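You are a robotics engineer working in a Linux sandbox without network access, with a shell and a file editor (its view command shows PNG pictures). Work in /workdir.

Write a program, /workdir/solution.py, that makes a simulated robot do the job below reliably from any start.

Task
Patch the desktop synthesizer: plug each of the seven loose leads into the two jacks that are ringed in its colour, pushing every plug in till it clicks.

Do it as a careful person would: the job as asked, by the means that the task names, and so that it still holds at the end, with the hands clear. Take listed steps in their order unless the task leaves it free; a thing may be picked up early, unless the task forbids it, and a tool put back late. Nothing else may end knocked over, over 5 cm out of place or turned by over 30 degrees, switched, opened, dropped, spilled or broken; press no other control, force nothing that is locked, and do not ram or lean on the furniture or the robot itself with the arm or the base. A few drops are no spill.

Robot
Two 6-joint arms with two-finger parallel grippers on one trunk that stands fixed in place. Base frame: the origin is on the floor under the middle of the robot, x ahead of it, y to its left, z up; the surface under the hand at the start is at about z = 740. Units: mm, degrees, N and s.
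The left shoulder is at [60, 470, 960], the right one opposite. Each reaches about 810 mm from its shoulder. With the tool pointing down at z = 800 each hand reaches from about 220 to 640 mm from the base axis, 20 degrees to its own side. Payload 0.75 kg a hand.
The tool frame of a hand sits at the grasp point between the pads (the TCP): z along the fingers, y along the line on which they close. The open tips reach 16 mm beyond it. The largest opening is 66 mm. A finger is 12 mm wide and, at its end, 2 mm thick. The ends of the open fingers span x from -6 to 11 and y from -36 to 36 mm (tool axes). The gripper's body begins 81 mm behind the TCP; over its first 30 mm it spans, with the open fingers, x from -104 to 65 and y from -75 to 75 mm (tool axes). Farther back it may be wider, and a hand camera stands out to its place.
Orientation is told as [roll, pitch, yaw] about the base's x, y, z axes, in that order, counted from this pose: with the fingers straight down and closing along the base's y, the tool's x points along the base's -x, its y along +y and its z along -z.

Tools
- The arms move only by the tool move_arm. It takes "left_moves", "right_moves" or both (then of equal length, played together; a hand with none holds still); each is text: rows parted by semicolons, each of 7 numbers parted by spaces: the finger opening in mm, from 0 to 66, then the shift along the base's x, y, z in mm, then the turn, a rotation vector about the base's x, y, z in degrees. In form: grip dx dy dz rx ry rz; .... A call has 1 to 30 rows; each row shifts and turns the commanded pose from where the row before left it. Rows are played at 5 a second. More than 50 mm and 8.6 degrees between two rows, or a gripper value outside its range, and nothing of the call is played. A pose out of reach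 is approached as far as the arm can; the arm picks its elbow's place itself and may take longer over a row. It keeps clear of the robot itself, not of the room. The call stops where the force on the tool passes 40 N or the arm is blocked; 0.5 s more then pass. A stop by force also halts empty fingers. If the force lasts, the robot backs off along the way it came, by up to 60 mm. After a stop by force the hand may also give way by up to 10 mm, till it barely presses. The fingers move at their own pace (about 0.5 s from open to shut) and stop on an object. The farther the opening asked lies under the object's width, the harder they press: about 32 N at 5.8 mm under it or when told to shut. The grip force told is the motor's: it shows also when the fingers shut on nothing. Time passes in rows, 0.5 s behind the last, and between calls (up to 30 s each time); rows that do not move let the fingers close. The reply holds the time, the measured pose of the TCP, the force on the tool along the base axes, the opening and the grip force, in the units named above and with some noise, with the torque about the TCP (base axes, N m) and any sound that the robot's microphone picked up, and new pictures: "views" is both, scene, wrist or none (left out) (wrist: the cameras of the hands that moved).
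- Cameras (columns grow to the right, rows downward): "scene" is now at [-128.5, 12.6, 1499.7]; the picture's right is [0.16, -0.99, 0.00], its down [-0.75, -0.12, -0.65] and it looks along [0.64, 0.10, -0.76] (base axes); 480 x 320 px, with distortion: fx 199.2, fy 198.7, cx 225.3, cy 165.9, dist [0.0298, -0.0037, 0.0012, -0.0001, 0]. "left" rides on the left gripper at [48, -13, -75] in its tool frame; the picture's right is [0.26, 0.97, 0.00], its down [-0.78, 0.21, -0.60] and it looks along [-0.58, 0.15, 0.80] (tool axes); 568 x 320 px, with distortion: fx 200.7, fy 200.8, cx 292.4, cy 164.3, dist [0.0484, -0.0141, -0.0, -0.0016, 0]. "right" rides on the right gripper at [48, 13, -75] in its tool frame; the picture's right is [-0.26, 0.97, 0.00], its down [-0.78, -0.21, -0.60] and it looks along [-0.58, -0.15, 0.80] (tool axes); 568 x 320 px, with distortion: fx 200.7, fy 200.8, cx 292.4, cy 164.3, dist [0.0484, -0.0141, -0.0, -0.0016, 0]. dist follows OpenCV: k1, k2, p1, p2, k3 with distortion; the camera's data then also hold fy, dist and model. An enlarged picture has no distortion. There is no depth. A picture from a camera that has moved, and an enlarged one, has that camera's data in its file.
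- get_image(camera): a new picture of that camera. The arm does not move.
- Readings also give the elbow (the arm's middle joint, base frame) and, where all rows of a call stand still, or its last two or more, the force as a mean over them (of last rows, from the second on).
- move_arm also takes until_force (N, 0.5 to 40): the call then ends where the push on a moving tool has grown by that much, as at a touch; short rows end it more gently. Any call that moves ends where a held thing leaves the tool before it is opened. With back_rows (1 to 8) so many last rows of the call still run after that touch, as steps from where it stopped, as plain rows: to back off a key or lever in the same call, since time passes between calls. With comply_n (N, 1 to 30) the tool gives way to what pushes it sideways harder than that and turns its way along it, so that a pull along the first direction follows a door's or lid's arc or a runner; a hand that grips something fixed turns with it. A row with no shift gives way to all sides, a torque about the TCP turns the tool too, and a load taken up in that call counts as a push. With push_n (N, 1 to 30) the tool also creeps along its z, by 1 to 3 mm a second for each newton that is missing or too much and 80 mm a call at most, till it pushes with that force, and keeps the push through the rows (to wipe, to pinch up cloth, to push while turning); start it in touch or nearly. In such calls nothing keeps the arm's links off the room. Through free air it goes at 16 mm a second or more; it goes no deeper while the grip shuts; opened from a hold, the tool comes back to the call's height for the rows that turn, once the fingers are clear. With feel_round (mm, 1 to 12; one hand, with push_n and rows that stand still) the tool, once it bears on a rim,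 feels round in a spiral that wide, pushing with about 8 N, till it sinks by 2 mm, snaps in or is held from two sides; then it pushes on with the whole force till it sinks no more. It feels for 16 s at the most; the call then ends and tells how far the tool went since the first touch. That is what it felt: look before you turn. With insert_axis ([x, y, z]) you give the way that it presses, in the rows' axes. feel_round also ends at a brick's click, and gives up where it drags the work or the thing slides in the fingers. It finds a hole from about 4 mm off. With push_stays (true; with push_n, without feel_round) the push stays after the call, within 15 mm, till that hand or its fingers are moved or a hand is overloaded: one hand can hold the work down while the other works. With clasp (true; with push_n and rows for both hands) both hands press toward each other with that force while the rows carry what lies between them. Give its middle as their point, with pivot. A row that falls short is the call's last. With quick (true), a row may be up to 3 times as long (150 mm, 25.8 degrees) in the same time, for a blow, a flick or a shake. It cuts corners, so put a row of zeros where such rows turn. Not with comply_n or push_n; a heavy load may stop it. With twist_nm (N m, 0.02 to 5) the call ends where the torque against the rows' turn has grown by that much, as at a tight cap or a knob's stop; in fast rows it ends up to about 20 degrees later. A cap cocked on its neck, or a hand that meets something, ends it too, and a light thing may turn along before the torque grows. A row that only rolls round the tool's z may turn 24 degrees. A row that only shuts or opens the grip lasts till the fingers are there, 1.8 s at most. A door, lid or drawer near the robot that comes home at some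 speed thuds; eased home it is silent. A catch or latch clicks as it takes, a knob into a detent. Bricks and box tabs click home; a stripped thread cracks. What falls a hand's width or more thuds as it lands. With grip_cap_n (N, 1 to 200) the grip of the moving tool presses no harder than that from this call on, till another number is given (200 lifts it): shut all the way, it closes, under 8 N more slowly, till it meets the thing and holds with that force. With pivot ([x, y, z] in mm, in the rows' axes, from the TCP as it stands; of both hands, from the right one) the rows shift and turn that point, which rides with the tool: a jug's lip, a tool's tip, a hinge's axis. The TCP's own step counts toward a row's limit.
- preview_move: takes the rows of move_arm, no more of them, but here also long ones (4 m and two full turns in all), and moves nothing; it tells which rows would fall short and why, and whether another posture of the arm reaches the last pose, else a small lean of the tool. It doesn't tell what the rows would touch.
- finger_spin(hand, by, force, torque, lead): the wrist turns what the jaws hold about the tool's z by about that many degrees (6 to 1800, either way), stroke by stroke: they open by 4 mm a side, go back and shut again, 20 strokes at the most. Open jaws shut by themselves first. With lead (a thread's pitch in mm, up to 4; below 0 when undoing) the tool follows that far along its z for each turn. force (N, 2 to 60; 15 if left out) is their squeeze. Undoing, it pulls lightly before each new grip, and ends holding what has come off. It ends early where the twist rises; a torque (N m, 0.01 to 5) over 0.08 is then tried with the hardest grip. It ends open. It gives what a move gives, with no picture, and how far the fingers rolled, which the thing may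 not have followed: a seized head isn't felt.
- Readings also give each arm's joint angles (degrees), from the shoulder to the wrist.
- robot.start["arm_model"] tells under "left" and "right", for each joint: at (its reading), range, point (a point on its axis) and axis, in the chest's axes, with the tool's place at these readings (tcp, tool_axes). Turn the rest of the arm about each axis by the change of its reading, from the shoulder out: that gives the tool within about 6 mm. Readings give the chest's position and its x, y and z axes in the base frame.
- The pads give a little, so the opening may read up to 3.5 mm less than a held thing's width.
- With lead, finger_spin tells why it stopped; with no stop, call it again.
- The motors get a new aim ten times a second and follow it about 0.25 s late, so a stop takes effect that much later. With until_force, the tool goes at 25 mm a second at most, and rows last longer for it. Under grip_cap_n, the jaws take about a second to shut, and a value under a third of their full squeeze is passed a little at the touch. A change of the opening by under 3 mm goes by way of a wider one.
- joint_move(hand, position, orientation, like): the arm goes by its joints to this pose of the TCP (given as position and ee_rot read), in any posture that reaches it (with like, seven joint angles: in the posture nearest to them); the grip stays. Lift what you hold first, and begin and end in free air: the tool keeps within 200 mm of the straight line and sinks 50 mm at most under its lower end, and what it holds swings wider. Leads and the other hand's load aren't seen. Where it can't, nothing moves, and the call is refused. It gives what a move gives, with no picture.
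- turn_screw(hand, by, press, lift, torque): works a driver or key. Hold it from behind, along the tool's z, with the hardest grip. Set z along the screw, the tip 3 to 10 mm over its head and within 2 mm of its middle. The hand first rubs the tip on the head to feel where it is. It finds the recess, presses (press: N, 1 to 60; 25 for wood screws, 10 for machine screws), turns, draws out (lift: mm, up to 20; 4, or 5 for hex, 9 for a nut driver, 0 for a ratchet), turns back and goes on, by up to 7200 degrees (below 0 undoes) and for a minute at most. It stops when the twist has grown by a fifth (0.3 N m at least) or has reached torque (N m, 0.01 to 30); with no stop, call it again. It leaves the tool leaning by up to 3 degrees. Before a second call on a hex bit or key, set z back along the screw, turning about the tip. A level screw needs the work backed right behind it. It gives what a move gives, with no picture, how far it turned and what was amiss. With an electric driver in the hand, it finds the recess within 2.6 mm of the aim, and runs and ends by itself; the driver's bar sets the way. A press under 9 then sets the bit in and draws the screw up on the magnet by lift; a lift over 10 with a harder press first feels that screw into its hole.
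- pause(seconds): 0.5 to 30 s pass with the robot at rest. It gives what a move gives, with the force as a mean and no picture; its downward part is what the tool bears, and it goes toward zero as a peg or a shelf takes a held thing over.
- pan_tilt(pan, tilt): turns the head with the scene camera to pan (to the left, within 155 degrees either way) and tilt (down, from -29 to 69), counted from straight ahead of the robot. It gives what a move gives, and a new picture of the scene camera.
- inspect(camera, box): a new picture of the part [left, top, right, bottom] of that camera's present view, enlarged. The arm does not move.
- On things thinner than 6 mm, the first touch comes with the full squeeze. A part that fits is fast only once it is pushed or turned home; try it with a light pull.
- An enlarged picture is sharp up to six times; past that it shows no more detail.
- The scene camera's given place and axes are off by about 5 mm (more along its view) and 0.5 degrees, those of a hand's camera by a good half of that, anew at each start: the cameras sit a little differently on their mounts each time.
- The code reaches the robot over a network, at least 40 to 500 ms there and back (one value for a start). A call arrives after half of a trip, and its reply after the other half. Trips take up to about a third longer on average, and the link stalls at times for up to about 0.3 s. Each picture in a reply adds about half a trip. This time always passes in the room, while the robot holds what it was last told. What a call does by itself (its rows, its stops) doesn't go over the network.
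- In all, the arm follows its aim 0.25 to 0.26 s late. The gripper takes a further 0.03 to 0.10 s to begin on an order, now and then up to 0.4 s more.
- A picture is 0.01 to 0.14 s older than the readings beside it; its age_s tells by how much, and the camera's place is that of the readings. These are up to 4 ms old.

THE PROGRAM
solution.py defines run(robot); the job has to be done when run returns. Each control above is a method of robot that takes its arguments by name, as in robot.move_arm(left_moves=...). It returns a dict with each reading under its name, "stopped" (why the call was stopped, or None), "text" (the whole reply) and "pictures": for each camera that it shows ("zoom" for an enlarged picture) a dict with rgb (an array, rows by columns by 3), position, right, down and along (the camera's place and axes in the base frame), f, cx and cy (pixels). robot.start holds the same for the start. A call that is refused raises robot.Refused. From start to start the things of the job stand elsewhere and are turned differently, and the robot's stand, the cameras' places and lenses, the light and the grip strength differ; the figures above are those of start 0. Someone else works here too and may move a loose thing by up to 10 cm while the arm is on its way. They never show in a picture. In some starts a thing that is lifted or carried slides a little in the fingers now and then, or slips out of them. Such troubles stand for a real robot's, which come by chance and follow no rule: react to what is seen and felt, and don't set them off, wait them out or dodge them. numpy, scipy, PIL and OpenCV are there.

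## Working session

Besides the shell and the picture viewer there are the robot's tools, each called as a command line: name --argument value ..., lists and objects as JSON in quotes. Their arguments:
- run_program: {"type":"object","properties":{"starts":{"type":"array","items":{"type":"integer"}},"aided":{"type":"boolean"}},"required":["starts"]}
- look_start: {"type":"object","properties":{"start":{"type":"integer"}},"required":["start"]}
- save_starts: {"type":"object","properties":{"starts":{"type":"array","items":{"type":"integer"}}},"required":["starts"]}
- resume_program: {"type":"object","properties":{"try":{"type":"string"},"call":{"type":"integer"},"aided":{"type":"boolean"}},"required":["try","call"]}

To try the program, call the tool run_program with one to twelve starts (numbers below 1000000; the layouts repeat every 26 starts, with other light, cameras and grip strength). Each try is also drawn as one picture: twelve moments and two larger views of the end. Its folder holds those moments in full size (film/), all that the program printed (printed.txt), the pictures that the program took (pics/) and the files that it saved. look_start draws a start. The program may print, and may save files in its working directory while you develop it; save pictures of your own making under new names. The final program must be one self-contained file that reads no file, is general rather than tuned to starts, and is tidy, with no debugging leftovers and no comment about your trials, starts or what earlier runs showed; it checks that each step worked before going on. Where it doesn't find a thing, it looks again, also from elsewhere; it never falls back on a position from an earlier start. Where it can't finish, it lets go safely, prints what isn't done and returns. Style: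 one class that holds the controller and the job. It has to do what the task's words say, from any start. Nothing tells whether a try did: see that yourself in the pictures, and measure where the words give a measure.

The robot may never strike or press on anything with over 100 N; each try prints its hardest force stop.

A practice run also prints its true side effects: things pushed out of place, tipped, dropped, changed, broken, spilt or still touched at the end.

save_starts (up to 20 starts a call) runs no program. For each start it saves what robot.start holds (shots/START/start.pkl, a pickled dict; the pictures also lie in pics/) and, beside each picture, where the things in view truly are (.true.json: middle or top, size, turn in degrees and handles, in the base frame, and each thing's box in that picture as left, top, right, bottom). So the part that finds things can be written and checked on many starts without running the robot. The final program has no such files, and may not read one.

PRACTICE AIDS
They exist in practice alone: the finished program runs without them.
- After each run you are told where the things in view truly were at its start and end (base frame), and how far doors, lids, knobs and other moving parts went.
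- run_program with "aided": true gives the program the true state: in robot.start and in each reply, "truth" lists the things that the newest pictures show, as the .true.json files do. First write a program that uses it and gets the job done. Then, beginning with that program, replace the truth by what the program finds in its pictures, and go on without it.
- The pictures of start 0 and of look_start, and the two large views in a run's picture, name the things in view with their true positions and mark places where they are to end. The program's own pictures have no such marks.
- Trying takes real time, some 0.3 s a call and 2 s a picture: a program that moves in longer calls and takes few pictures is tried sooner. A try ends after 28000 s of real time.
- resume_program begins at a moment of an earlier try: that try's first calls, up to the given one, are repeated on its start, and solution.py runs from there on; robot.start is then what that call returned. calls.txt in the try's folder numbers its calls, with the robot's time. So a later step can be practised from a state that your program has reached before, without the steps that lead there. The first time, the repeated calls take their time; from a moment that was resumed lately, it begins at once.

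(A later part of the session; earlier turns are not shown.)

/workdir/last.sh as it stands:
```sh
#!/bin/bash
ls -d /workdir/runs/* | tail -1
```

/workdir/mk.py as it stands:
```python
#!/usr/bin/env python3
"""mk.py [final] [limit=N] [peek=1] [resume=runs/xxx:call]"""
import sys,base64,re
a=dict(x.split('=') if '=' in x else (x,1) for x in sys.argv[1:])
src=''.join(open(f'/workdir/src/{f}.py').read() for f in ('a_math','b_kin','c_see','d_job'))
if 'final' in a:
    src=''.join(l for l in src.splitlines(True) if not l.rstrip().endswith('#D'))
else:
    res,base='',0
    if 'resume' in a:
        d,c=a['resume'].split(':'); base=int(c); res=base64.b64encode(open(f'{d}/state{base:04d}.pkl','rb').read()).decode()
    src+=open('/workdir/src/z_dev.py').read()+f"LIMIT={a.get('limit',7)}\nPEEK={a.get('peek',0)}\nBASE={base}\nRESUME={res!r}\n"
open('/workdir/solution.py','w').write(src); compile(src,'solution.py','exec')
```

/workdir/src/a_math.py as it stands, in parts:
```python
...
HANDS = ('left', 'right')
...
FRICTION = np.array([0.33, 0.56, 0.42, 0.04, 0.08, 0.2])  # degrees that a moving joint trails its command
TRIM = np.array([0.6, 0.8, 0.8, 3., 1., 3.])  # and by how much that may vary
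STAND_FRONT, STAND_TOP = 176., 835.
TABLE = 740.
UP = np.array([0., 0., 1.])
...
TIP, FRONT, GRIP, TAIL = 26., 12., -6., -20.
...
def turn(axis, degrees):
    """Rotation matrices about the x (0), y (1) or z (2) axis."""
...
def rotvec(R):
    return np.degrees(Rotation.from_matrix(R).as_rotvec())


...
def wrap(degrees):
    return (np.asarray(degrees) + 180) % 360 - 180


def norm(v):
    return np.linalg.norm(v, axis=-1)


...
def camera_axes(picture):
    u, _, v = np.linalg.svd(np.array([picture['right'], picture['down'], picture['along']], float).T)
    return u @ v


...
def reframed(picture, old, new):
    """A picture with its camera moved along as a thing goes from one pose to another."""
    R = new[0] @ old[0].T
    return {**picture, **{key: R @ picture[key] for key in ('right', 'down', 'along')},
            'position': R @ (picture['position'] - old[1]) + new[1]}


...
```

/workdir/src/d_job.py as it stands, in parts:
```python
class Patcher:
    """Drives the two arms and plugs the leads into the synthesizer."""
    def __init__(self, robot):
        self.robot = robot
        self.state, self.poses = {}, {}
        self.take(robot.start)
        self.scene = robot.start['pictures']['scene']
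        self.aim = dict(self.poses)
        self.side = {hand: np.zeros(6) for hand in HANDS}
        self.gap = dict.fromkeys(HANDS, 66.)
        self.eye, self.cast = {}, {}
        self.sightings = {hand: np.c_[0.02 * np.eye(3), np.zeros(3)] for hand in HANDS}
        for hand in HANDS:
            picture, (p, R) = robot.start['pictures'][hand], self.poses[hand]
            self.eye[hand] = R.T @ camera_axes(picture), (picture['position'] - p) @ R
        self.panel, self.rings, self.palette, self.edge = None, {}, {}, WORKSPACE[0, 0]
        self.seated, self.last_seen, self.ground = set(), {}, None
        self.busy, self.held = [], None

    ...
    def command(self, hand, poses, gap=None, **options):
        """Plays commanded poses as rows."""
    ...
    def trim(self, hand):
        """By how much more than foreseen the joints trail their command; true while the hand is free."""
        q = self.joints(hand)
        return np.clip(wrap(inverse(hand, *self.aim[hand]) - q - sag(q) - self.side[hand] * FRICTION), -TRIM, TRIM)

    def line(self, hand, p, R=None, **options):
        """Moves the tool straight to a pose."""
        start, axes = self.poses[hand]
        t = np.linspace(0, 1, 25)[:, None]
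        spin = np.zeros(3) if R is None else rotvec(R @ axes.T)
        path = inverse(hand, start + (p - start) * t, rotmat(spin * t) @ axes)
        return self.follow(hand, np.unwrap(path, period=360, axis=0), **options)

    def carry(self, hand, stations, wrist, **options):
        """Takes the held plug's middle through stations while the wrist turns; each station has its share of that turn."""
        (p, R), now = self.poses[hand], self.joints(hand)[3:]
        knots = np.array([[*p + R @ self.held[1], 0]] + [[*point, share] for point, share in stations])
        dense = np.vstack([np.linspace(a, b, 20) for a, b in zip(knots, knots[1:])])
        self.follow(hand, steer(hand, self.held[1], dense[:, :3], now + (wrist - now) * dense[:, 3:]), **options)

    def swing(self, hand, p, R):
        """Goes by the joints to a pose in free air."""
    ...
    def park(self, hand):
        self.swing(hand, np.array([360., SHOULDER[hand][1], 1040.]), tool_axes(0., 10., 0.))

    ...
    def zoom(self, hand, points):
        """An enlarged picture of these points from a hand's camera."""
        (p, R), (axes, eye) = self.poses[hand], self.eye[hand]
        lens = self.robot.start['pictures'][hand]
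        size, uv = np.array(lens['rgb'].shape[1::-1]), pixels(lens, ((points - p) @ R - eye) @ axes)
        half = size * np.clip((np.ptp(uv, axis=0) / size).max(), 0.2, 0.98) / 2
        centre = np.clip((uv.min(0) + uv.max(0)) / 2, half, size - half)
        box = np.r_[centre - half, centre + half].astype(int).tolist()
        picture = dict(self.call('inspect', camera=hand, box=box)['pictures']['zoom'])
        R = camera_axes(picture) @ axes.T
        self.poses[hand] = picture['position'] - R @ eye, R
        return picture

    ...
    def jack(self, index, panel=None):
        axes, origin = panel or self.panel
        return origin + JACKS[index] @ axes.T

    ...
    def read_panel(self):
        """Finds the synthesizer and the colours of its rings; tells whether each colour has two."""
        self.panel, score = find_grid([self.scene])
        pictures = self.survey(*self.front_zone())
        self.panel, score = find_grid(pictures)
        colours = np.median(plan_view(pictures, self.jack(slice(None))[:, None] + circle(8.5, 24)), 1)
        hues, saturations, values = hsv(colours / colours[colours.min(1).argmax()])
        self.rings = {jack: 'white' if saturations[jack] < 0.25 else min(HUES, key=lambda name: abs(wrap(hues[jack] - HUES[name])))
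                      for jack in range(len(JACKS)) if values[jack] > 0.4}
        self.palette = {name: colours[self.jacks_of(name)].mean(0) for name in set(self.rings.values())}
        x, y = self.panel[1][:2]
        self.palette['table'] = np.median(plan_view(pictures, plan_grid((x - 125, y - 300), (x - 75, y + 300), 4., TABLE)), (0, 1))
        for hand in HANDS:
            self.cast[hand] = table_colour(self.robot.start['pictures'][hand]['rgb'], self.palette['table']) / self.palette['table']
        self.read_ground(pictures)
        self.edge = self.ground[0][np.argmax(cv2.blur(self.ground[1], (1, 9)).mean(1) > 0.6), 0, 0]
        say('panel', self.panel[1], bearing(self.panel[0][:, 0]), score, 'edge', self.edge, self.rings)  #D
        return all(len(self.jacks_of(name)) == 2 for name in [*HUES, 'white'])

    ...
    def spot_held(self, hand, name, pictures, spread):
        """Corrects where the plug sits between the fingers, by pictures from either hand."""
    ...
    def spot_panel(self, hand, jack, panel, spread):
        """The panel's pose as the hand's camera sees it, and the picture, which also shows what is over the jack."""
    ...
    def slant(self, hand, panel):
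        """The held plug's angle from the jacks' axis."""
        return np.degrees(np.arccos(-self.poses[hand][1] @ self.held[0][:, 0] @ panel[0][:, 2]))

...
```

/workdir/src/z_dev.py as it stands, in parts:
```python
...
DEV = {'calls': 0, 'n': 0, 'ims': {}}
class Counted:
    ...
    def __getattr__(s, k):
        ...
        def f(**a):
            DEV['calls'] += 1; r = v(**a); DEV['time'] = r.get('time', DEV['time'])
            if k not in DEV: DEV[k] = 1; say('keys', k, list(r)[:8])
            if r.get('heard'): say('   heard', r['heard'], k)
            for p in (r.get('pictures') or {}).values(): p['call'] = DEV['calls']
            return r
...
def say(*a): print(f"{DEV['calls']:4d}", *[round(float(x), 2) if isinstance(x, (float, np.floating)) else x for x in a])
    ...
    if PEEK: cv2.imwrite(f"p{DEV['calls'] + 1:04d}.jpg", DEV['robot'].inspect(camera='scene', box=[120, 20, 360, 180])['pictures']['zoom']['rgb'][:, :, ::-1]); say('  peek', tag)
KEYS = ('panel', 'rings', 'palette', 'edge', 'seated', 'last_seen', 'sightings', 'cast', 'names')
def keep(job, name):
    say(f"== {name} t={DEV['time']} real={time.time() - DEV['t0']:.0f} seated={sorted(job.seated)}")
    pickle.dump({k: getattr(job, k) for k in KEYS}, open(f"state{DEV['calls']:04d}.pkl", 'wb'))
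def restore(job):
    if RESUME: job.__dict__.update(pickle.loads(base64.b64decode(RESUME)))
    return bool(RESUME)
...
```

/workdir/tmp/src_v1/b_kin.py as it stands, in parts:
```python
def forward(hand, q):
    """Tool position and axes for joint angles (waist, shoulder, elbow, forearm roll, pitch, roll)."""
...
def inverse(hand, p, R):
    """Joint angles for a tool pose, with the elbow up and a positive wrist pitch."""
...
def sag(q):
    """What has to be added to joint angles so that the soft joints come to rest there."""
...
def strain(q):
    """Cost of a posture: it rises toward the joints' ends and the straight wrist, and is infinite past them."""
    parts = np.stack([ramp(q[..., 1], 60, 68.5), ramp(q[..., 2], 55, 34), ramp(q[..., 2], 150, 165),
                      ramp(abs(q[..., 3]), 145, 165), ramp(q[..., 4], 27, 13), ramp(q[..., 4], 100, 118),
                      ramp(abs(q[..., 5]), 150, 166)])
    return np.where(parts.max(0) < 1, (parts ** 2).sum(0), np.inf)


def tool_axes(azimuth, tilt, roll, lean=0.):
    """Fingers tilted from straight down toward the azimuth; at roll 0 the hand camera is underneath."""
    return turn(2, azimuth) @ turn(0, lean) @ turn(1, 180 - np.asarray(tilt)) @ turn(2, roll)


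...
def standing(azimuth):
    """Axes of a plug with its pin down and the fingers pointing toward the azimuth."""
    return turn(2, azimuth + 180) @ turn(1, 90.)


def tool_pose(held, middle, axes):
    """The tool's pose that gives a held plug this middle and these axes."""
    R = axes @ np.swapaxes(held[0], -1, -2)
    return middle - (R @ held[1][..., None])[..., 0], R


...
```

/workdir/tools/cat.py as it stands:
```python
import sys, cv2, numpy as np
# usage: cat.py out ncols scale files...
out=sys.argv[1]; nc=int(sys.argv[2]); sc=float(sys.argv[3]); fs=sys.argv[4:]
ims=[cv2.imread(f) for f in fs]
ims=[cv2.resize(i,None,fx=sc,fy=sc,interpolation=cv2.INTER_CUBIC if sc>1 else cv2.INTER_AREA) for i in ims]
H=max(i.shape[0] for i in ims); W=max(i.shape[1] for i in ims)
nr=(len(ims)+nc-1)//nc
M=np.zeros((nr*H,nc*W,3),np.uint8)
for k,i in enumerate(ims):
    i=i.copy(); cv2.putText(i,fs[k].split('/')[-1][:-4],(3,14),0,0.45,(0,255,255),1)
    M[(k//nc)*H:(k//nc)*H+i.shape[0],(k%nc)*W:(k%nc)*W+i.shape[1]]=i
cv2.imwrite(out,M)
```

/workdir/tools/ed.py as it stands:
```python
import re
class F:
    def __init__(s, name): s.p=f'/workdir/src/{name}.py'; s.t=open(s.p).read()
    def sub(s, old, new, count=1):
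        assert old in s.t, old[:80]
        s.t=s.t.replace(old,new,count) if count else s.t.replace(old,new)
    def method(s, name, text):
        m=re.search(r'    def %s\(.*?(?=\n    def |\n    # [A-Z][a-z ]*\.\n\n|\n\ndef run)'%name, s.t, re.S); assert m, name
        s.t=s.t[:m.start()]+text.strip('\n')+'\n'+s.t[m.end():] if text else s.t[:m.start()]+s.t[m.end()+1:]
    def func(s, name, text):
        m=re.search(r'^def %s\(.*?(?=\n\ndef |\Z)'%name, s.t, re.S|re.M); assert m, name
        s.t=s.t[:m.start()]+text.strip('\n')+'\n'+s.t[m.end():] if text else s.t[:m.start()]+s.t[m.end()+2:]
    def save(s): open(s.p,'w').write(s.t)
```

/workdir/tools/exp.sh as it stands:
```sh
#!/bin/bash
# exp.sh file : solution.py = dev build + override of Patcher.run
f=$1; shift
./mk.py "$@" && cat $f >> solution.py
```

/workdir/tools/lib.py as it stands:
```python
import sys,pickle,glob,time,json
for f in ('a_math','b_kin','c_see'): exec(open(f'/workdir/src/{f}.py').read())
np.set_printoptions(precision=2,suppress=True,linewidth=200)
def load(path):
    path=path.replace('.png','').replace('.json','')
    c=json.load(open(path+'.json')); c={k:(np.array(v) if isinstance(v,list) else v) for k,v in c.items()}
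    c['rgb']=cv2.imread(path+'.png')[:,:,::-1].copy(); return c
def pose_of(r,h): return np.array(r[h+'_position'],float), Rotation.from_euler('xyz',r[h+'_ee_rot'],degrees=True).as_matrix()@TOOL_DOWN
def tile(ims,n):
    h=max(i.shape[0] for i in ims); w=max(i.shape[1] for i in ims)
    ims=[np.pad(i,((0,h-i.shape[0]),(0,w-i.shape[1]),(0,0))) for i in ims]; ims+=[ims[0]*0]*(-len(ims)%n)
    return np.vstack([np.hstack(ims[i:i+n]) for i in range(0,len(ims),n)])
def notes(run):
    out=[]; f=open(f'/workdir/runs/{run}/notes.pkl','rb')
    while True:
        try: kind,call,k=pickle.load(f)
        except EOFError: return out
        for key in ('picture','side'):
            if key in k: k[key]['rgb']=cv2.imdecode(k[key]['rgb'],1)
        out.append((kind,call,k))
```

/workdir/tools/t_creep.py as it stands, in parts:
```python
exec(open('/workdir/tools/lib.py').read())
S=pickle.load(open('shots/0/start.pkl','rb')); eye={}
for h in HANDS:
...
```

```bash
cd /workdir; grep -v "miss\|seen\|panel left\|panel right" runs/021_start0/out.txt | cut -c1-170 | head -120
```

```text
   1 keys joint_move ['stopped', 'text', 'time', 'left_position', 'left_ee_rot', 'left_ft_force', 'left_wrist_torque', 'left_finger_gap']
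   3 keys pan_tilt ['stopped', 'text', 'time', 'left_position', 'left_ee_rot', 'left_ft_force', 'left_wrist_torque', 'left_finger_gap']
   4 keys inspect ['stopped', 'text', '5.00 times; it has an f, cx and cy of its own', 'pictures']
   5 panel [446. -14. 783.] 7.5 0.43 edge 276.0 {0: 'red', 1: 'green', 3: 'blue', 5: 'green', 6: 'purple', 8: 'white', 10: 'yellow', 11: 'red', 12: 'orange', 13: 'yellow'
  13 == blue t=4.7 real=13 seated=[]
  16  plugging 0.64 ['right', Plug(middle=array([346.2, -65.8, 745.2]), yaw=70.0), array([ 35., 180.,  12.]), 3]
  18 keys move_arm ['stopped', 'text', 'time', 'left_position', 'left_ee_rot', 'left_ft_force', 'left_wrist_torque', 'left_finger_gap']
  19    spot [350.4 -58.8 741.6] 69.51 pitch 7.02 agree 0.9 mount [ 0.2  1.6 -0.1]
  21    spot [347.8 -60.7 742.7] 67.83 pitch 3.11 agree 0.94 mount [ 1.4  1.2 -2.7]
  22    offset [ 1.6  5.  -2.5] touch [ 2.4 -1.6  3.4] [-1.5, -7.3, 16.2]
  23    gap 9.2
  24    held [-0.2  0.3 -1. ] [ 0.  -2.2  0.5] agree [81.] now [ 5.9 -0.3 15.9] angle 57.19
  27    vantage 110.0 45.0 0.0
  32    held [ 0.8  0.2 -2. ] [-0.   3.1  1. ] agree [84. 74.] now [ 5.4 -0.5 18. ] angle 54.15
  32    tip [ 1.   2.7 12.2] slant 2.88 azimuth 25.0 trim [ 0.2 -0.4  0.5 -0.4  0.6  0.4]
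  35    held [-0.3  0.   0.1] [ 0.   0.6 -0.9] agree [87. 67.] now [ 5.2 -0.5 17.7] angle 53.56
  35    tip [ 0.  -0.7  4.3] slant 0.66 azimuth 25.0 trim [ 0.  -0.4  0.4 -0.6  0.1  0.7]
  36    probe [ 0.3 -1.4 -4.7] [-4.3, -10.4, 5.4]
  37    heard snap move_arm
  37    push [  1.5  -0.9 -13.8] 0.8 [-6.4, -10.3, 10.5]
  41 == blue t=41.8 real=78 seated=[3]
  43  plugging inf []
  43  laying 0.35 ['right', Plug(middle=array([323.2, -32.9, 745.2]), yaw=170.0), array([ 15., 180.,   0.]), Plug(middle=array([ 359.6, -116.2,  745.2]), yaw=-82.5), None
  46    spot [317.1 -15.9 750.4] 161.26 pitch -5.01 agree 0.96 mount [ 1.5  1.2 -2.9]
  48    spot [316.5 -17.4 750.8] 159.62 pitch -1.42 agree 0.97 mount [ 1.5  1.2 -2.9]
  49    offset [-6.8 15.5  5.6] touch [ 0.6  0.  -2.4] [0.9, 1.9, 2.8]
  50    gap 9.2
  51    held [ 1.3 -0.1  3.8] [ 0.1  5.  -2.6] agree [86.] now [10.8  0.1  9.5] angle 70.02
  56 == blue t=62.8 real=115 seated=[3]
  58  plugging 1.43 ['right', Plug(middle=array([ 364.9, -124.5,  745.2]), yaw=-90.00000000000001), array([ 30., 180.,  12.]), 14]
  61    spot [ 355.7 -108.   746.8] -88.85 pitch -4.8 agree 0.92 mount [ 1.5  1.2 -3. ]
  63    spot [ 356.5 -109.2  743.7] -88.98 pitch -2.27 agree 0.93 mount [ 1.5  1.2 -3. ]
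  64    offset [-8.4 15.3 -1.5] touch [-0.4 -1.8 -0.3] [-8.8, -13.9, 8.9]
  65    gap 10.5
  66    held [ 0.4 -0.3 -1.4] [ 0.2 10.2 -2.8] agree [84.] now [ 6.8  0.3 16.1] angle 49.8
  69    vantage 100.0 45.0 0.16
  74    held [ 0.5  1.5 -0.5] [-0.   1.2  2.2] agree [81. 49.] now [ 7.  -1.2 16.8] angle 48.58
  74    tip [-1.9  0.9 12.7] slant 2.08 azimuth 15.0 trim [ 0.  -0.2  0.1  0.   0.2 -0.1]
  77    held [ 3.5  0.1 -0.1] [ 0.   1.4 -2.2] agree [60. 40.] now [ 9.5 -1.2 19.2] angle 47.25
  77    tip [1.8 1.3 1.3] slant 2.65 azimuth 15.0 trim [ 0.  -0.2  0.1  0.6 -0.  -0.5]
  78    fine [-1.   0.9  2.2]
  79    fine [-0.2  0.4  2.1]
  80    probe [ 0.8  0.7 -4.6] [-2.2, -5.3, 3.5]
  81    push [  2.6   0.8 -11.7] 0.85 [-1.8, -4.2, 8.4]
  82    push [  5.    0.7 -12.5] 1.26 [-8.6, -11.2, 14.3]
  83    push [  8.    1.5 -13.9] 1.77 [-11.2, -14.5, 20.3]
  85    held [ 4.5 -0.5  9.1] [ -0.2 -27.9  -1. ] agree [53. 55.] now [19.  -0.5 15.5] angle 75.16
  85    end [-13.1  -2.2 -15.2] 26.04
  88    held [-11.1  -0.8  -2.8] [-0.3  7.9  4. ] agree [55. 72.] now [ 7.5 -0.3 15.3] angle 67.12
  88    tip [ 9.3  3.3 21.8] slant 9.91 azimuth 15.0 trim [ 0.2 -0.1  0.1  0.2  0.3  0.3]
  91    held [  1.8   1.8 -10.5] [-0.  -5.6 -0.3] agree [10. 51.] now [ 5.  -1.9 25.7] angle 72.73
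  91    tip [ 1.  -2.1 -0.3] slant 0.48 azimuth 15.0 trim [ 0.2 -0.6  0.2  0.3  0.   0. ]
  94    held [ 3.5  1.8 -9.4] [ 0.   3.6 -1.6] agree [29. 33.] now [ 7.  -1.9 25.4] angle 63.57
  94    tip [-0.5  0.9  4.4] slant 0.41 azimuth 15.0 trim [ 0.2 -0.5  0.1  0.6  0.3 -0.4]
  97    held [ 5.1  0.4 -0.2] [-0.   6.3  0.3] agree [58. 44.] now [12.2 -0.8 17.4] angle 60.79
  97    tip [2.7 0.4 0.1] slant 6.4 azimuth 15.0 trim [ 0.2 -0.3 -0.   0.6  0.3 -0.6]
 100    held [ 2.5  1.1 -8.2] [ 0.  -0.1  3.8] agree [35. 37.] now [10.4 -1.7 25.8] angle 60.89
 100    tip [ 0.2 -3.1  0.5] slant 1.08 azimuth 15.0 trim [ 0.3 -0.4 -0.   0.3  0.5  0. ]
 103    held [-5.3 -0.3 -0.3] [ 0.  -1.7  1.4] agree [83. 58.] now [ 7.4 -0.4 15.1] angle 62.43
 103    tip [ 0.4  0.3 10. ] slant 2.09 azimuth 15.0 trim [ 0.2 -0.6  0.3 -0.1  0.4  0.4]
 104    probe [-0.1  1.2 -1.7] [0.7, 0.3, 4.5]
 106    held [ 0.4  0.8 -2.8] [-0.2  9.8  1.9] agree [28. 48.] now [ 6.5 -1.2 17.7] angle 52.59
 106    end [-0.3  3.  -0.2] 0.99
 109    held [  3.    2.3 -13.9] [ 0.1  7.9 -0.7] agree [32. 44.] now [ 3.5 -2.5 28.8] angle 54.54
 109    tip [-0.6 -0.3  2.2] slant 0.17 azimuth 15.0 trim [ 0.1 -0.6  0.1  0.1  0.3  0.1]
blue lead: the plug has not clicked in
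 113 == blue t=118.2 real=246 seated=[3]
 123  plugging inf []
 123  laying 13.61 ['left', Plug(middle=array([543.5,  -3.7, 745.2]), yaw=-38.63674426580416), array([ 25.,   0., -12.]), Plug(middle=array([ 359.6, -116.2,  745.2]), yaw
 128 == blue t=128.2 real=264 seated=[3]
 138 == blue t=128.2 real=270 seated=[3]
 148 == green t=128.2 real=277 seated=[3]
 151  plugging inf []
 151  laying 0.51 ['right', Plug(middle=array([ 486.8, -266.3,  745.2]), yaw=-160.00000000000003), array([-15.,   0.,  12.]), Plug(middle=array([ 363.5, -145.9,  745.2]),
 154    spot [ 483.7 -247.6  745.5] -154.91 pitch 8.45 agree 0.92 mount [ 1.6  1.2 -3.1]
 156    spot [ 481.8 -247.9  746.3] -154.16 pitch 14.43 agree 0.95 mount [ 1.5  1.2 -3.1]
 157    offset [-5.  18.4  1.1] touch [0.3 0.7 2.9] [0.7, 1.3, 15.0]
 158    gap 10.2
 159    held [ 1.2 -0.4 -2.4] [ 0.   2.2 -1.1] agree [72.] now [-4.8 -0.4 11.8] angle 102.75
 167 == green t=167.3 real=335 seated=[3]
 169  plugging 0.17 ['right', Plug(middle=array([ 365.8, -159.8,  745.2]), yaw=-50.00000000000001), array([ 40., 180.,   0.]), 5]
 172    spot [ 357.  -143.4  742. ] -49.84 pitch 10.65 agree 0.88 mount [ 1.5  1.2 -3.1]
 174    spot [ 357.1 -145.2  741.7] -48.43 pitch 19.73 agree 0.89 mount [ 1.5  1.2 -3.1]
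 175    offset [-8.7 14.6 -3.5] touch [ 0.2 -2.7 -1.1] [-4.4, -5.2, 7.9]
 176    gap 10.3
 177    held [-0.9  0.7 -2.9] [ 0.1  2.3 -2.8] agree [74.] now [ 3.6 -0.7 17.3] angle 47.75
 180    vantage 110.0 45.0 0.0
 185    held [0.8 0.1 0.5] [ -0.3 -20.   -1.8] agree [44. 60.] now [ 4.5 -0.8 17.5] angle 67.82
 185    tip [-1.2 -8.8 16. ] slant 20.41 azimuth 70.0 trim [-0.  -0.1  0.2  0.7 -0.1 -1. ]
 188    held [-1.2 -0.4  0.8] [-0.3 17.3  1.7] agree [53. 66.] now [ 3.6 -0.5 16.3] angle 50.44
 188    tip [14.5  1.  16.4] slant 7.16 azimuth 25.0 trim [ 0.6  0.8 -0.1  3.   1.  -3. ]
 191    held [-0.1  1.6 -3.9] [  0.1 -17.3   0.4] agree [41. 34.] now [ 1.1 -2.  19.3] angle 67.71
 191    tip [-11.6  -9.5  -0.8] slant 12.12 azimuth 25.0 trim [ 0.6  0.8  0.8 -3.   1.   3. ]
 194    held [-1.  -0.3  3.8] [  0.2 -12.7   2.2] agree [89. 65.] now [ 5.3 -0.3 12.7] angle 63.04
 194    tip [-31.   -9.2  -8.9] slant 30.42 azimuth 25.0 trim [ 0.6 -0.4  0.8 -3.  -1.   3. ]
 197    held [-0.8  0.1  0.8] [-0.  -8.7 -0.5] agree [87. 76.] now [ 5.  -0.4 11.6] angle 71.72
 197    tip [-28.1   9.4  -3.5] slant 18.31 azimuth 25.0 trim [ 0.6  0.8  0.8  3.   1.  -3. ]
 200    held [ 0.5  0.3 -1.1] [-0.   2.9  1.2] agree [85. 79.] now [ 5.1 -0.6 12.9] angle 68.82
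 200    tip [-32.6  -0.4 -18.5] slant 15.33 azimuth 20.0 trim [ 0.6  0.8 -0.8  3.   1.  -3. ]
 203    held [-0.8 -0.1 -0.2] [-0.   0.1  0.3] agree [48. 81.] now [ 4.3 -0.5 12.8] angle 68.72
 203    tip [-33.7   5.  -16.5] slant 15.87 azimuth 20.0 trim [ 0.6  0.8 -0.8  3.   1.  -3. ]
 206    held [-0.7 -0.  -1. ] [ 0.   0.7 -0.2] agree [51. 79.] now [ 3.3 -0.4 13.4] angle 68.02
 206    tip [-33.2   7.3 -15.4] slant 14.79 azimuth 20.0 trim [ 0.6  0.8 -0.6  3.   1.  -3. ]
 209    held [-0.8 -0.  -0.4] [-0.   0.6  0. ] agree [52. 79.] now [ 2.5 -0.4 13.5] angle 67.46
 209    tip [-33.5   9.9 -16.6] slant 15.02 azimuth 20.0 trim [ 0.6  0.8  0.8  3.   1.  -3. ]
green lead: the plug has not clicked in
 213 == green t=231.1 real=493 seated=[3]
 215  plugging inf []
 215  laying 0.15 ['left', Plug(middle=array([303.5,  67.8, 745.2]), yaw=130.0), array([ 15., 180.,   0.]), Plug(middle=array([324.4, 151.5, 745.2]), yaw=97.5), array([ 3
 218    spot [297.2  74.8 746.4] 129.75 pitch -0.79 agree 0.92 mount [-3.2 -0.1 -1.2]
 220    spot [300.1  75.7 745.7] 130.36 pitch -1.77 agree 0.91 mount [-3.3  0.  -1. ]
 221    offset [-3.5  7.9  0.5] touch [-1.5  0.7  2.8] [-7.1, 11.3, 10.8]
 222    gap 10.3
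 223    held [-0.4  0.2  1.1] [ 0.  -4.1  0.3] agree [82.] now [ 8.4 -0.2 11.7] angle 79.07
 230 == green t=258.5 real=543 seated=[3]
 232  plugging 0.14 ['left', Plug(middle=array([332.7, 147.3, 745.2]), yaw=88.35857090935295), array([ 40., 180.,   0.]), 1]
 235    spot [322.  153.6 750.4] 82.92 pitch 17.95 agree 0.94 mount [-3.4  0.1 -0.8]
 237    spot [323.8 155.3 749.7] 82.62 pitch 19.12 agree 0.9 mount [-3.5  0.1 -0.8]
 238    offset [-8.9  8.   4.5] touch [ 0.3  0.6 -2.2] [-0.5, -1.4, 2.5]
 239    gap 10.5
```

```bash
cd /workdir && R=runs/021_start0; python3 tools/cat.py tmp/b.png 4 0.75 $R/v0066.jpg $R/v0073.jpg $R/v0074.jpg $R/v0076.jpg $R/v0077.jpg $R/v0084.jpg $R/v0085.jpg $R/v0090.jpg $R/v0091.jpg $R/v0177.jpg $R/v0184.jpg $R/v0185.jpg $R/v0187.jpg $R/v0188.jpg $R/v0193.jpg $R/v0194.jpg; sed -n '/^ 17[7-9]/p;/^ 18[0-9]/p;/^ 19[0-5]/p' $R/out.txt | cut -c1-150
```

```text
 177    held [-0.9  0.7 -2.9] [ 0.1  2.3 -2.8] agree [74.] now [ 3.6 -0.7 17.3] angle 47.75
 178     miss [-0.3 -0.7 -2.3] [  34.9   23.3  111.4   80.3   29.  -112.5]
 179    panel right [ 0.4  2.5 -3.9] [-1.3 -1.2 -2.2] count 389
 180     miss [-1.4 -0.4 -1.2] [  41.5   29.2  102.6   76.6   22.  -102.8]
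 180    vantage 110.0 45.0 0.0
 182    panel left [ 0.9 21.8 -8.5] [0.8 0.9 1.1] count 432
 183     miss [ 1.  -0.1  0.6] [  41.2   32.1  102.2   81.9   21.8 -108.8]
 184    panel left [0.1 0.1 0. ] [0.8 1.  1.1] count 423
 185    panel right [-2.2  0.9  1.5] [-1.1 -1.3 -2.2] count 343
 185    held [0.8 0.1 0.5] [ -0.3 -20.   -1.8] agree [44. 60.] now [ 4.5 -0.8 17.5] angle 67.82
 185    tip [-1.2 -8.8 16. ] slant 20.41 azimuth 70.0 trim [-0.  -0.1  0.2  0.7 -0.1 -1. ]
 186     miss [ 8.2 -5.   7.6] [  47.3   31.7  110.8  162.8   17.1 -175.5]
 187    panel left [-0.1 -0.1  0.2] [0.8 1.  1.1] count 393
 188    panel right [-11.6  -3.5  -6.2] [-2.5  1.5 -0.9] count 367
 188    held [-1.2 -0.4  0.8] [-0.3 17.3  1.7] agree [53. 66.] now [ 3.6 -0.5 16.3] angle 50.44
 188    tip [14.5  1.  16.4] slant 7.16 azimuth 25.0 trim [ 0.6  0.8 -0.1  3.   1.  -3. ]
 189     miss [11.8 -2.9  6.4] [ 45.3  32.3  99.3  42.5  16.8 -49.6]
 190    panel left [ 0.  -0.1 -0. ] [0.8 0.9 1.1] count 317
 191    panel right [11.2  8.9 10. ] [-0.   3.5 -0.8] count 65
 191    held [-0.1  1.6 -3.9] [  0.1 -17.3   0.4] agree [41. 34.] now [ 1.1 -2.  19.3] angle 67.71
 191    tip [-11.6  -9.5  -0.8] slant 12.12 azimuth 25.0 trim [ 0.6  0.8  0.8 -3.   1.   3. ]
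 192     miss [-12.4  -4.9 -17.9] [ 44.6  34.6  98.   50.7  21.9 -57.1]
 193    panel left [ 0.4  0.1 -0. ] [0.8 0.9 1.1] count 251
 194    panel right [ 0.7 -1.1 -0.1] [ 0.3 -1.8 -1.7] count 156
 194    held [-1.  -0.3  3.8] [  0.2 -12.7   2.2] agree [89. 65.] now [ 5.3 -0.3 12.7] angle 63.04
 194    tip [-31.   -9.2  -8.9] slant 30.42 azimuth 25.0 trim [ 0.6 -0.4  0.8 -3.  -1.   3. ]
 195     miss [-21.9   5.2 -16.2] [  47.1   34.4  109.1  133.8   19.3 -144.9]
```

View /workdir/tmp/b.png

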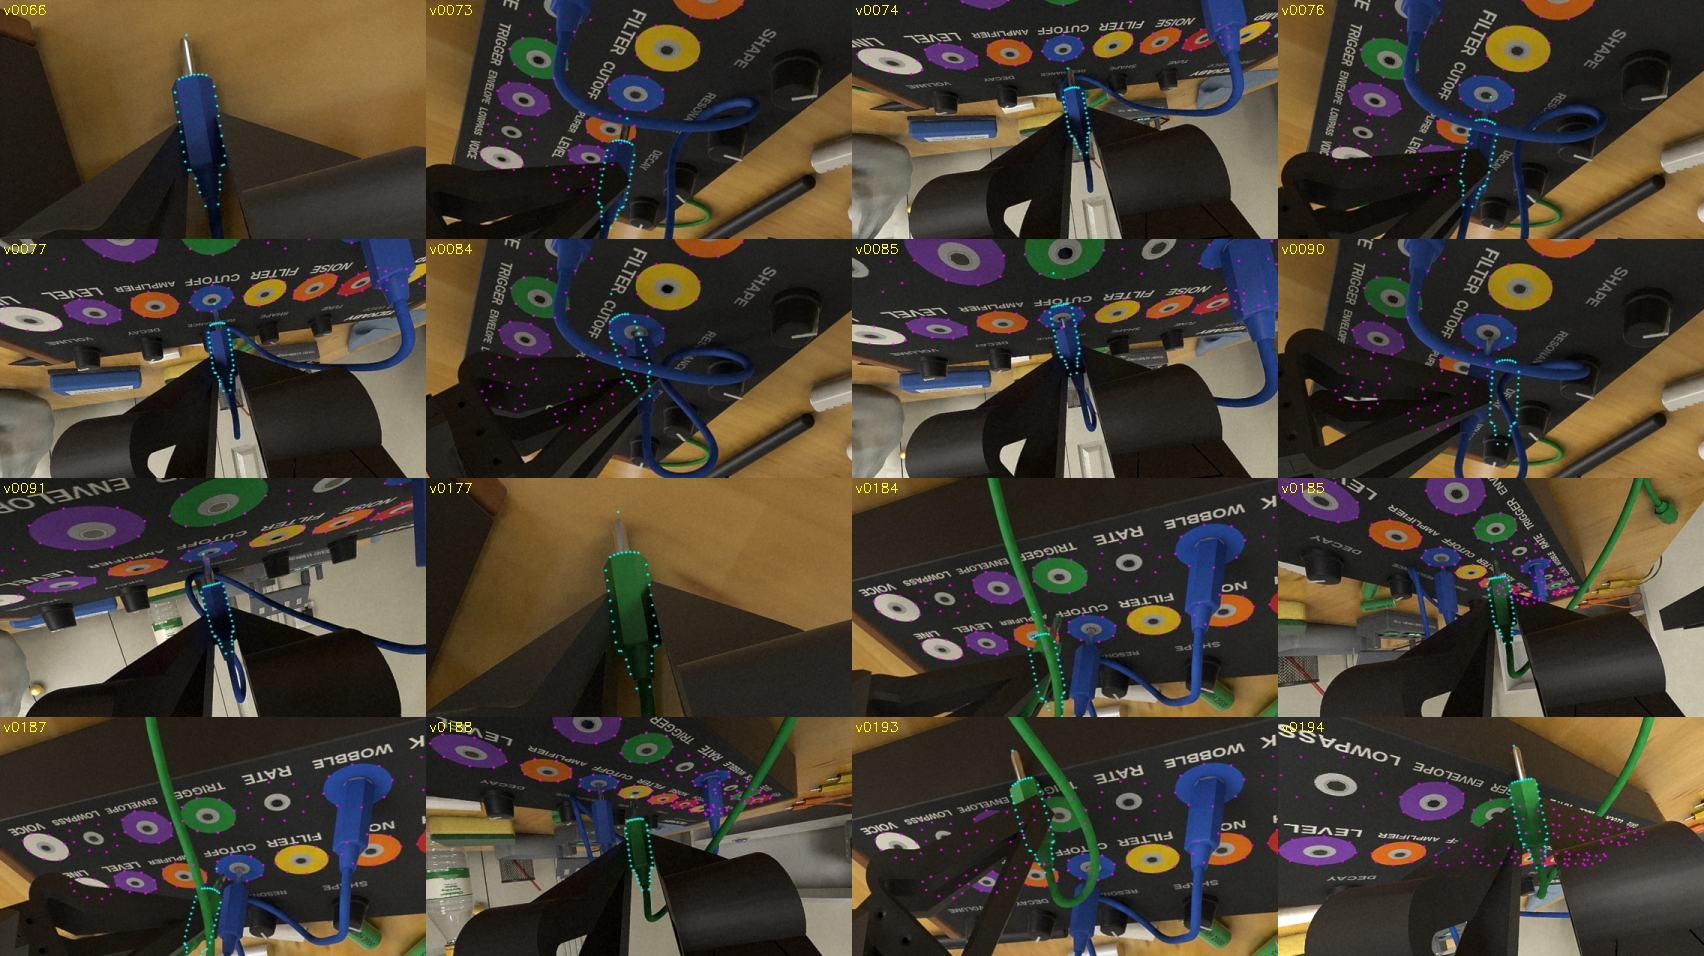

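```bash
cd /workdir && cat > dev/e_stiff.py <<'EOF'

def _run(self):
    for hand in HANDS: self.park(hand)
    log=[]
    for hand in HANDS:
        sg=1 if hand=='right' else -1
        spot=np.array([350.,-250. if sg>0 else 120.,740.])
        for az,tilt,roll in ((20*sg,35,180),(70*sg,25,150),(-40*sg,20,170)):
            R=tool_axes(az,tilt,roll); p=spot-R[:,2]*16
            q=inverse(hand,p,R); print(hand,q,strain(q))
            if not np.isfinite(strain(q)): R=tool_axes(az,tilt,roll-180); q=inverse(hand,p,R); print(q)
            self.swing(hand,p+UP*150,R)
            self.line(hand,p+UP*25,R,gap=0.)
            try:
                for d in (10,0,-6,-12,-18):
                    self.line(hand,p+UP*d,R,speed=6.,still=2)
                    log.append((hand,self.aim[hand],self.poses[hand],self.state[hand+'_ft_force'],self.state[hand+'_wrist_torque'],self.state[hand+'_joint angles']))
                    if self.state[hand+'_ft_force'][2]>20: break
                base=inverse(hand,*self.aim[hand])
                for j,a in ((0,1),(0,-1),(3,3),(3,-3),(4,2),(4,-2),(5,5)):
                    q=base.copy(); q[j]+=a
                    self.command(hand,[forward(hand,q)]*3)
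                    log.append((hand,self.aim[hand],self.poses[hand],self.state[hand+'_ft_force'],self.state[hand+'_wrist_torque'],self.state[hand+'_joint angles']))
            except Trouble as t: print(t)
            self.line(hand,p+UP*150,R)
        self.park(hand)
    pickle.dump(log,open('log.pkl','wb'))
Patcher.run=_run
def finish(): sys.stdout=DEV['out']
EOF
tools/exp.sh dev/e_stiff.py
```

```text
(no output)
```

run_program --starts '[0]'

```text
start 0: the program ran to its end; ended at 120 s after 72 calls; force stops 2, the hardest at 45 N; side effects: none; picture: runs/022_start0/film.png
truly, at the start (base frame, mm): red jack plug middle [489.0, -483.0, 745.0], turned -162.0 degrees; red jack plug middle [479.0, -442.0, 745.0], turned -123.0 degrees; yellow bay lead middle [266.0, 320.0, 727.0]; yellow jack plug middle [347.0, 301.0, 745.0], turned -32.0 degrees; yellow jack plug middle [330.0, 264.0, 745.0], turned 157.0 degrees; green bay lead middle [554.0, -202.0, 743.0]; green jack plug middle [482.0, -256.0, 745.0], turned -172.0 degrees; green jack plug middle [466.0, -219.0, 745.0], turned -166.0 degrees; blue bay lead middle [296.0, -128.0, 744.0]; blue jack plug middle [310.0, -40.0, 745.0], turned 30.0 degrees; blue jack plug middle [347.0, -54.0, 745.0], turned 44.0 degrees; purple bay lead middle [440.0, 190.0, 743.0]; purple jack plug middle [510.0, 245.0, 745.0], turned 2.0 degrees; purple jack plug middle [527.0, 209.0, 745.0], turned 14.0 degrees; orange bay lead middle [300.0, 429.0, 749.0]; orange jack plug middle [386.0, 405.0, 745.0], turned -62.0 degrees
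truly, at the end (base frame, mm): red bay lead middle [565.0, -430.0, 743.0]; red jack plug middle [489.0, -483.0, 745.0], turned -162.0 degrees; red jack plug middle [479.0, -442.0, 745.0], turned -123.0 degrees; yellow bay lead middle [266.0, 320.0, 727.0]; yellow jack plug middle [347.0, 301.0, 745.0], turned -32.0 degrees; yellow jack plug middle [330.0, 264.0, 745.0], turned 157.0 degrees; green bay lead middle [554.0, -202.0, 743.0]; green jack plug middle [482.0, -256.0, 745.0], turned -172.0 degrees; green jack plug middle [466.0, -219.0, 745.0], turned -166.0 degrees; blue bay lead middle [296.0, -128.0, 744.0]; blue jack plug middle [310.0, -40.0, 745.0], turned 30.0 degrees; blue jack plug middle [347.0, -54.0, 745.0], turned 44.0 degrees; purple bay lead middle [440.0, 190.0, 743.0]; purple jack plug middle [510.0, 245.0, 745.0], turned 2.0 degrees; purple jack plug middle [527.0, 209.0, 745.0], turned 14.0 degrees; orange bay lead middle [300.0, 429.0, 749.0]
```

```bash
cd /workdir && cat > tools/t_stiff.py <<'EOF'
exec(open('/workdir/tools/lib.py').read())
L=pickle.load(open(sys.argv[1]+'/log.pkl','rb'))
def jac(h,q):
    p,R=forward(h,q); J=[]
    for j in range(6):
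        d=q.copy(); d[j]+=0.01; p2,R2=forward(h,d); J.append(np.r_[(p2-p)/1000/np.radians(0.01),rotvec(R2@R.T)/0.01])
    return np.array(J)
X,Y=[],[]
for h,aim,pose,F,T,ja in L:
    q=inverse(h,*pose); c=inverse(h,*aim); tau=-jac(h,q)@np.r_[F,T]
    X.append(wrap(c-q)); Y.append(tau); print(h[0],X[-1],tau,F)
X,Y=np.array(X),np.array(Y)
for j in range(6):
    A=np.c_[X[:,j],np.ones(len(X))]; s=np.linalg.lstsq(A,Y[:,j],rcond=None)[0]; print(j,s,'Nm/rad',s[0]*57.3,np.std(A@s-Y[:,j]))
EOF
python3 tools/t_stiff.py $(./last.sh) | awk 'NR<26 || /rad/'
```

```text
l [-0.32 -0.42  0.17  0.66  0.02 -0.85] [ 0.19  2.    1.74 -0.29 -0.17 -0.03] [1.0, -2.0, 3.7]
l [-0.23  0.07 -0.63  0.83 -0.08 -0.8 ] [-0.37  3.34 -1.68  0.26 -0.96 -0.03] [-5.9, 8.7, 12.8]
l [ 0.47  0.93 -0.87  0.42 -0.26 -0.05] [ 1.09  7.22 -2.29  0.39 -1.11 -0.02] [-14.0, 13.5, 25.5]
l [ 1.51  0.9  -0.87  0.21 -0.37  0.1 ] [ 1.68  7.36 -2.97  0.52 -0.98  0.02] [-16.8, 14.8, 26.8]
l [-0.33  0.84 -0.89  0.06 -0.71  0.24] [ 0.18  7.16 -2.17  0.38 -1.47 -0.02] [-11.9, 14.2, 25.1]
l [ 0.59  0.7  -0.87  1.07 -0.55 -0.35] [ 0.81  6.58 -3.35  0.66 -1.44  0.09] [-15.5, 15.5, 24.9]
l [ 0.51  0.78 -0.32 -0.96 -0.31 -0.04] [ 0.76  6.15  1.   -0.35 -1.1  -0.18] [-5.8, 4.7, 17.1]
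l [ 1.05  0.49 -0.52 -0.18  0.44  0.19] [ 1.64  4.06 -0.77  0.15 -0.13  0.03] [-8.9, 5.5, 13.3]
l [-0.06  1.   -0.7  -0.26 -1.15  0.55] [-0.66  6.63 -1.55  0.24 -1.94 -0.02] [-9.0, 12.9, 22.3]
l [ 0.54  0.73 -0.54  0.05 -0.42  0.12] [ 0.57  5.3  -1.02  0.2  -0.87  0.04] [-8.7, 8.8, 17.4]
l [ 0.38 -0.33  0.1  -0.65 -0.23  0.88] [ 0.12  1.19  0.59  0.08 -0.03  0.02] [-0.2, -0.1, 2.9]
l [ 0.24  0.31 -0.91 -0.87 -0.66  0.93] [ 0.    3.66 -1.5  -0.08 -1.21  0.02] [-6.6, 8.2, 13.6]
l [-0.58  1.19 -1.05 -0.4  -1.11  0.26] [-1.57  8.41 -2.52 -0.31 -1.76  0.  ] [-11.0, 19.2, 29.7]
l [ 0.44  1.18 -1.05 -0.65 -1.08  0.43] [ 0.2   7.35 -3.07 -0.21 -2.11 -0.  ] [-14.3, 16.5, 26.7]
l [-1.53  1.24 -1.29  0.72 -0.7  -1.27] [-2.13  7.52 -2.16 -0.31 -0.97  0.01] [-9.0, 18.1, 26.0]
l [-0.19  1.24 -0.97 -0.65 -0.75  0.78] [-0.03  7.08 -1.75 -0.05 -1.49  0.06] [-11.2, 13.3, 23.9]
l [-0.81  1.09 -1.3   0.98 -0.81 -1.35] [-1.35  6.66 -2.58 -0.37 -1.37 -0.06] [-9.8, 16.9, 24.2]
l [-0.82  1.   -0.73  0.31  0.27 -0.47] [-1.2   4.54 -0.5  -0.16 -0.27 -0.04] [-4.2, 9.1, 14.2]
l [-0.11  1.19 -1.38  0.03 -1.65  0.03] [-0.46  7.2  -2.91 -0.18 -2.06  0.05] [-12.2, 16.8, 26.6]
l [-0.25  1.12 -0.99 -1.49 -0.5   1.55] [-0.32  7.04 -2.4  -0.07 -1.53  0.12] [-12.2, 15.2, 24.6]
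l [-0.32 -0.61 -0.49  0.29 -0.24 -0.53] [-0.69 -0.19 -2.24  0.04 -1.57 -0.07] [-3.1, 6.4, 2.9]
l [-0.22 -0.43  0.17  0.08 -0.38 -0.04] [ 0.22  3.52  1.55 -0.33 -0.29 -0.02] [-0.5, -0.1, 8.0]
l [ 0.47  0.31  0.15  0.21 -1.09 -0.33] [ 0.8   5.89  1.02 -0.22 -1.53 -0.09] [-4.9, 3.4, 15.9]
l [ 0.51  1.07  0.07  0.29 -1.72 -0.48] [ 0.19  7.83 -0.77 -0.18 -3.34 -0.14] [-9.5, 11.6, 24.1]
l [ 1.51  1.08  0.03  0.22 -1.63 -0.33] [ 2.26  9.6   2.15 -0.1  -2.22 -0.14] [-8.7, 2.8, 25.5]
0 [ 1.31 -0.02] Nm/rad 75.08998771482734 0.3917592362435888
1 [4.4  2.75] Nm/rad 252.10913728766656 1.2331392088406719
2 [3.6  0.74] Nm/rad 206.16126477582154 1.0862530670218493
3 [ 0.26 -0.1 ] Nm/rad 14.740682253744765 0.2914390663148365
4 [ 1.29 -0.47] Nm/rad 74.20099492571245 0.4894251457530458
5 [ 0.04 -0.  ] Nm/rad 2.4382795678114677 0.05886057829563155
```

```bash
cd /workdir && python3 - <<'EOF'
exec(open('/workdir/tools/lib.py').read())
import base64
N=notes('021_start0')
S=pickle.load(open('runs/021_start0/state0041.pkl','rb')); S['seated']=set()
held=[k for kind,c,k in N if kind=='held' and c==35][0]['held']
panels={k['hand']:k['panel'] for kind,c,k in N if kind=='panel' and c in(34,35)}
St=pickle.load(open('shots/0/start.pkl','rb')); eye={}
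for h in HANDS:
    p,R=pose_of(St,h); c=St['pictures'][h]; eye[h]=R.T@camera_axes(c),(c['position']-p)@R
S.update(held=held,panels=panels,eye=eye,lens={h:{k:v for k,v in St['pictures'][h].items()} for h in HANDS})
for h in HANDS: S['lens'][h]['rgb']=np.zeros((320,568,0))
pickle.dump(S,open('runs/021_start0/state0033.pkl','wb'))
exec(open('/workdir/tools/ed.py').read())
D=F('d_job')
D.sub("        self.scene = robot.start['pictures']['scene']\n","        self.scene, self.lens = None, robot.start['pictures']\n")
D.sub("        for hand in HANDS:\n            picture, (p, R) = robot.start['pictures'][hand]","        for hand in HANDS:\n            if hand not in self.lens: continue  #D\n            picture, (p, R) = self.lens[hand]")
D.sub("lens = self.robot.start['pictures'][hand]","lens = self.lens[hand]")
D.sub("self.robot.start['pictures'][hand]['rgb']","self.lens[hand]['rgb']")
D.sub("    def carry(self",'''    def press(self, hand, p, R, force, trim, rows=5):
        """Eases the tool to a pose while a force builds up at the held plug's tip."""
        q = inverse(hand, p, R)
        places, axes = forward(hand, q + np.vstack([np.zeros(6), 0.01 * np.eye(6)]))
        tips = places + axes @ (self.held[1] + TIP * self.held[0][:, 0])
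        torques = np.degrees(tips[1:] - tips[0]) / 10 @ force
        self.side[hand] = np.where(abs(torques) > STIFFNESS * np.radians(FRICTION) / 2, np.sign(torques), self.side[hand])
        goal = q + sag(q) + self.side[hand] * FRICTION + trim + np.degrees(torques / STIFFNESS)
        path = np.linspace(inverse(hand, *self.aim[hand]), goal, rows + 1)[1:]
        return self.command(hand, zip(*forward(hand, path)))

    def carry(self''')
D.save()
A=F('a_math'); A.sub("STAND_FRONT,","STIFFNESS = np.array([75., 255., 215., 16., 70., 10.])  # N m per radian\nSTAND_FRONT,"); A.save()
Z=F('z_dev'); Z.sub("'cast', 'names')","'cast', 'names', 'eye', 'lens')"); Z.sub("{k: getattr(job, k) for k in KEYS}","{**{k: getattr(job, k) for k in KEYS}, 'lens': {h: {**job.lens[h], 'rgb': np.zeros((320, 568, 0))} for h in HANDS}}")
Z.sub("            if k not in DEV: DEV[k] = 1; say('keys', k, list(r)[:8])\n",""); Z.save()
EOF
cat > dev/e_slant.py <<'EOF'

def _run(self):
    restore(self); hand,watcher,name,jack,azimuth='right','left','blue',3,25.
    panels=self.panels; self.gap={'right':0.,'left':66.}
    self.swing(hand,self.poses[hand][0]+UP*12,self.poses[hand][1])
    def hover(height,s=0,side=0,off=(0,0)):
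        ax=panels[hand][0]@standing(azimuth)@turn(1,s)@turn(2,side)
        return tool_pose(self.held,self.jack(jack,panels[hand])+panels[hand][0]@np.r_[off,height]-ax[:,0]*TIP,ax)
    def measure():
        pictures={}
        for eye in (watcher,hand): panels[eye],pictures[eye]=self.spot_panel(eye,jack,panels[eye],(3.5,1.2))
        pictures[watcher]=reframed(pictures[watcher],panels[watcher],panels[hand])
        return self.spot_held(hand,name,pictures,(3,2,4,8,2))
    tip=lambda:self.tip(hand,jack,panels[hand])
    for s,side in TRIALS:
        print('trial',s,side)
        try:
            self.line(hand,*hover(12,s,side),speed=10.); trim=self.trim(hand)
            self.line(hand,*hover(6,s,side),speed=10.,trim=trim); measure(); trim=self.trim(hand)
            for _ in range(3):
                self.line(hand,*hover(2.5,s,side),trim=trim); trim=self.trim(hand); say('   fine',tip())
                if norm(tip()[:2])<0.9: break
            self.line(hand,*hover(-3,s,side),speed=4.,trim=trim); say('   probe',tip(),self.state[hand+'_ft_force'])
            for f in (4,8,12,16,22):
                r=self.press(hand,*hover(max(tip()[2]-2,-14),s,side),-f*panels[hand][0][:,2],trim,rows=3)
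                say('   push',f,tip(),self.slant(hand,panels[hand]),self.state[hand+'_ft_force'])
                if r.get('heard'): break
            self.spot_panel(hand,jack,panels[hand],(3.5,1.2))
            for f in (0,4,8,12,16,22):
                r=self.press(hand,*hover(min(tip()[2]+2,5),s,side),f*panels[hand][0][:,2],trim,rows=3)
                say('   pull',f,tip(),self.slant(hand,panels[hand]),self.state[hand+'_ft_force'])
                if tip()[2]>-4: break
        except Trouble as t: print(t)
    self.line(hand,*hover(8),speed=10.); measure()
Patcher.run=_run
def finish(): sys.stdout=DEV['out']
EOF
echo "TRIALS=[(0,0),(4,0),(-4,0),(8,0),(-8,0)]" >> dev/e_slant.py; tools/exp.sh dev/e_slant.py resume=runs/021_start0:33; sed -n 31,36p runs/021_start0/calls.txt
```

```text
31 28.2 s inspect
32 28.5 s inspect
33 29.9 s move_arm
34 30.0 s inspect
35 30.4 s inspect
36 32.1 s move_arm
```

resume_program --try "runs/021_start0" --call 33

```text
start 0: the program ran to its end; ended at 119 s after 83 calls; force stops 0; side effects: voice blue b is still touched; picture: runs/023_start0/film.png
truly, at the start (base frame, mm): red jack plug middle [489.0, -483.0, 745.0], turned -162.0 degrees; red jack plug middle [479.0, -442.0, 745.0], turned -123.0 degrees; yellow bay lead middle [266.0, 320.0, 727.0]; yellow jack plug middle [347.0, 301.0, 745.0], turned -32.0 degrees; yellow jack plug middle [330.0, 264.0, 745.0], turned 157.0 degrees; green bay lead middle [554.0, -202.0, 743.0]; green jack plug middle [482.0, -256.0, 745.0], turned -172.0 degrees; green jack plug middle [466.0, -219.0, 745.0], turned -166.0 degrees; blue bay lead middle [296.0, -128.0, 744.0]; blue jack plug middle [310.0, -40.0, 745.0], turned 30.0 degrees; blue jack plug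 middle [347.0, -54.0, 745.0], turned 44.0 degrees; purple bay lead middle [440.0, 190.0, 743.0]; purple jack plug middle [510.0, 245.0, 745.0], turned 2.0 degrees; purple jack plug middle [527.0, 209.0, 745.0], turned 14.0 degrees; orange bay lead middle [300.0, 429.0, 749.0]; orange jack plug middle [386.0, 405.0, 745.0], turned -62.0 degrees
truly, at the end (base frame, mm): yellow bay lead middle [266.0, 320.0, 727.0]; yellow jack plug middle [347.0, 301.0, 745.0], turned -32.0 degrees; yellow jack plug middle [330.0, 264.0, 745.0], turned 157.0 degrees; green bay lead middle [554.0, -202.0, 743.0]; green jack plug middle [482.0, -256.0, 745.0], turned -172.0 degrees; green jack plug middle [466.0, -219.0, 745.0], turned -166.0 degrees; blue bay lead middle [424.0, -26.0, 803.0]; blue jack plug middle [424.0, 28.0, 811.0], turned 60.0 degrees; purple bay lead middle [440.0, 190.0, 743.0]; purple jack plug middle [510.0, 245.0, 745.0], turned 2.0 degrees; purple jack plug middle [527.0, 209.0, 745.0], turned 14.0 degrees; orange bay lead middle [300.0, 429.0, 749.0]; orange jack plug middle [386.0, 405.0, 745.0], turned -62.0 degrees; orange jack plug middle [367.0, 370.0, 745.0], turned -74.0 degrees; desktop synthesizer middle [466.0, 0.0, 761.0], turned -85.0 degrees; desktop shape knob middle [511.0, 19.0, 788.0], turned to 90.0 degrees (shut 0.0, open 270.0)
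truly, parts that move: desktop shape knob turns from 0 (shut) to 270 (open) degrees: 90 at the start, 90 to 90 on the way, 90 at the end
```

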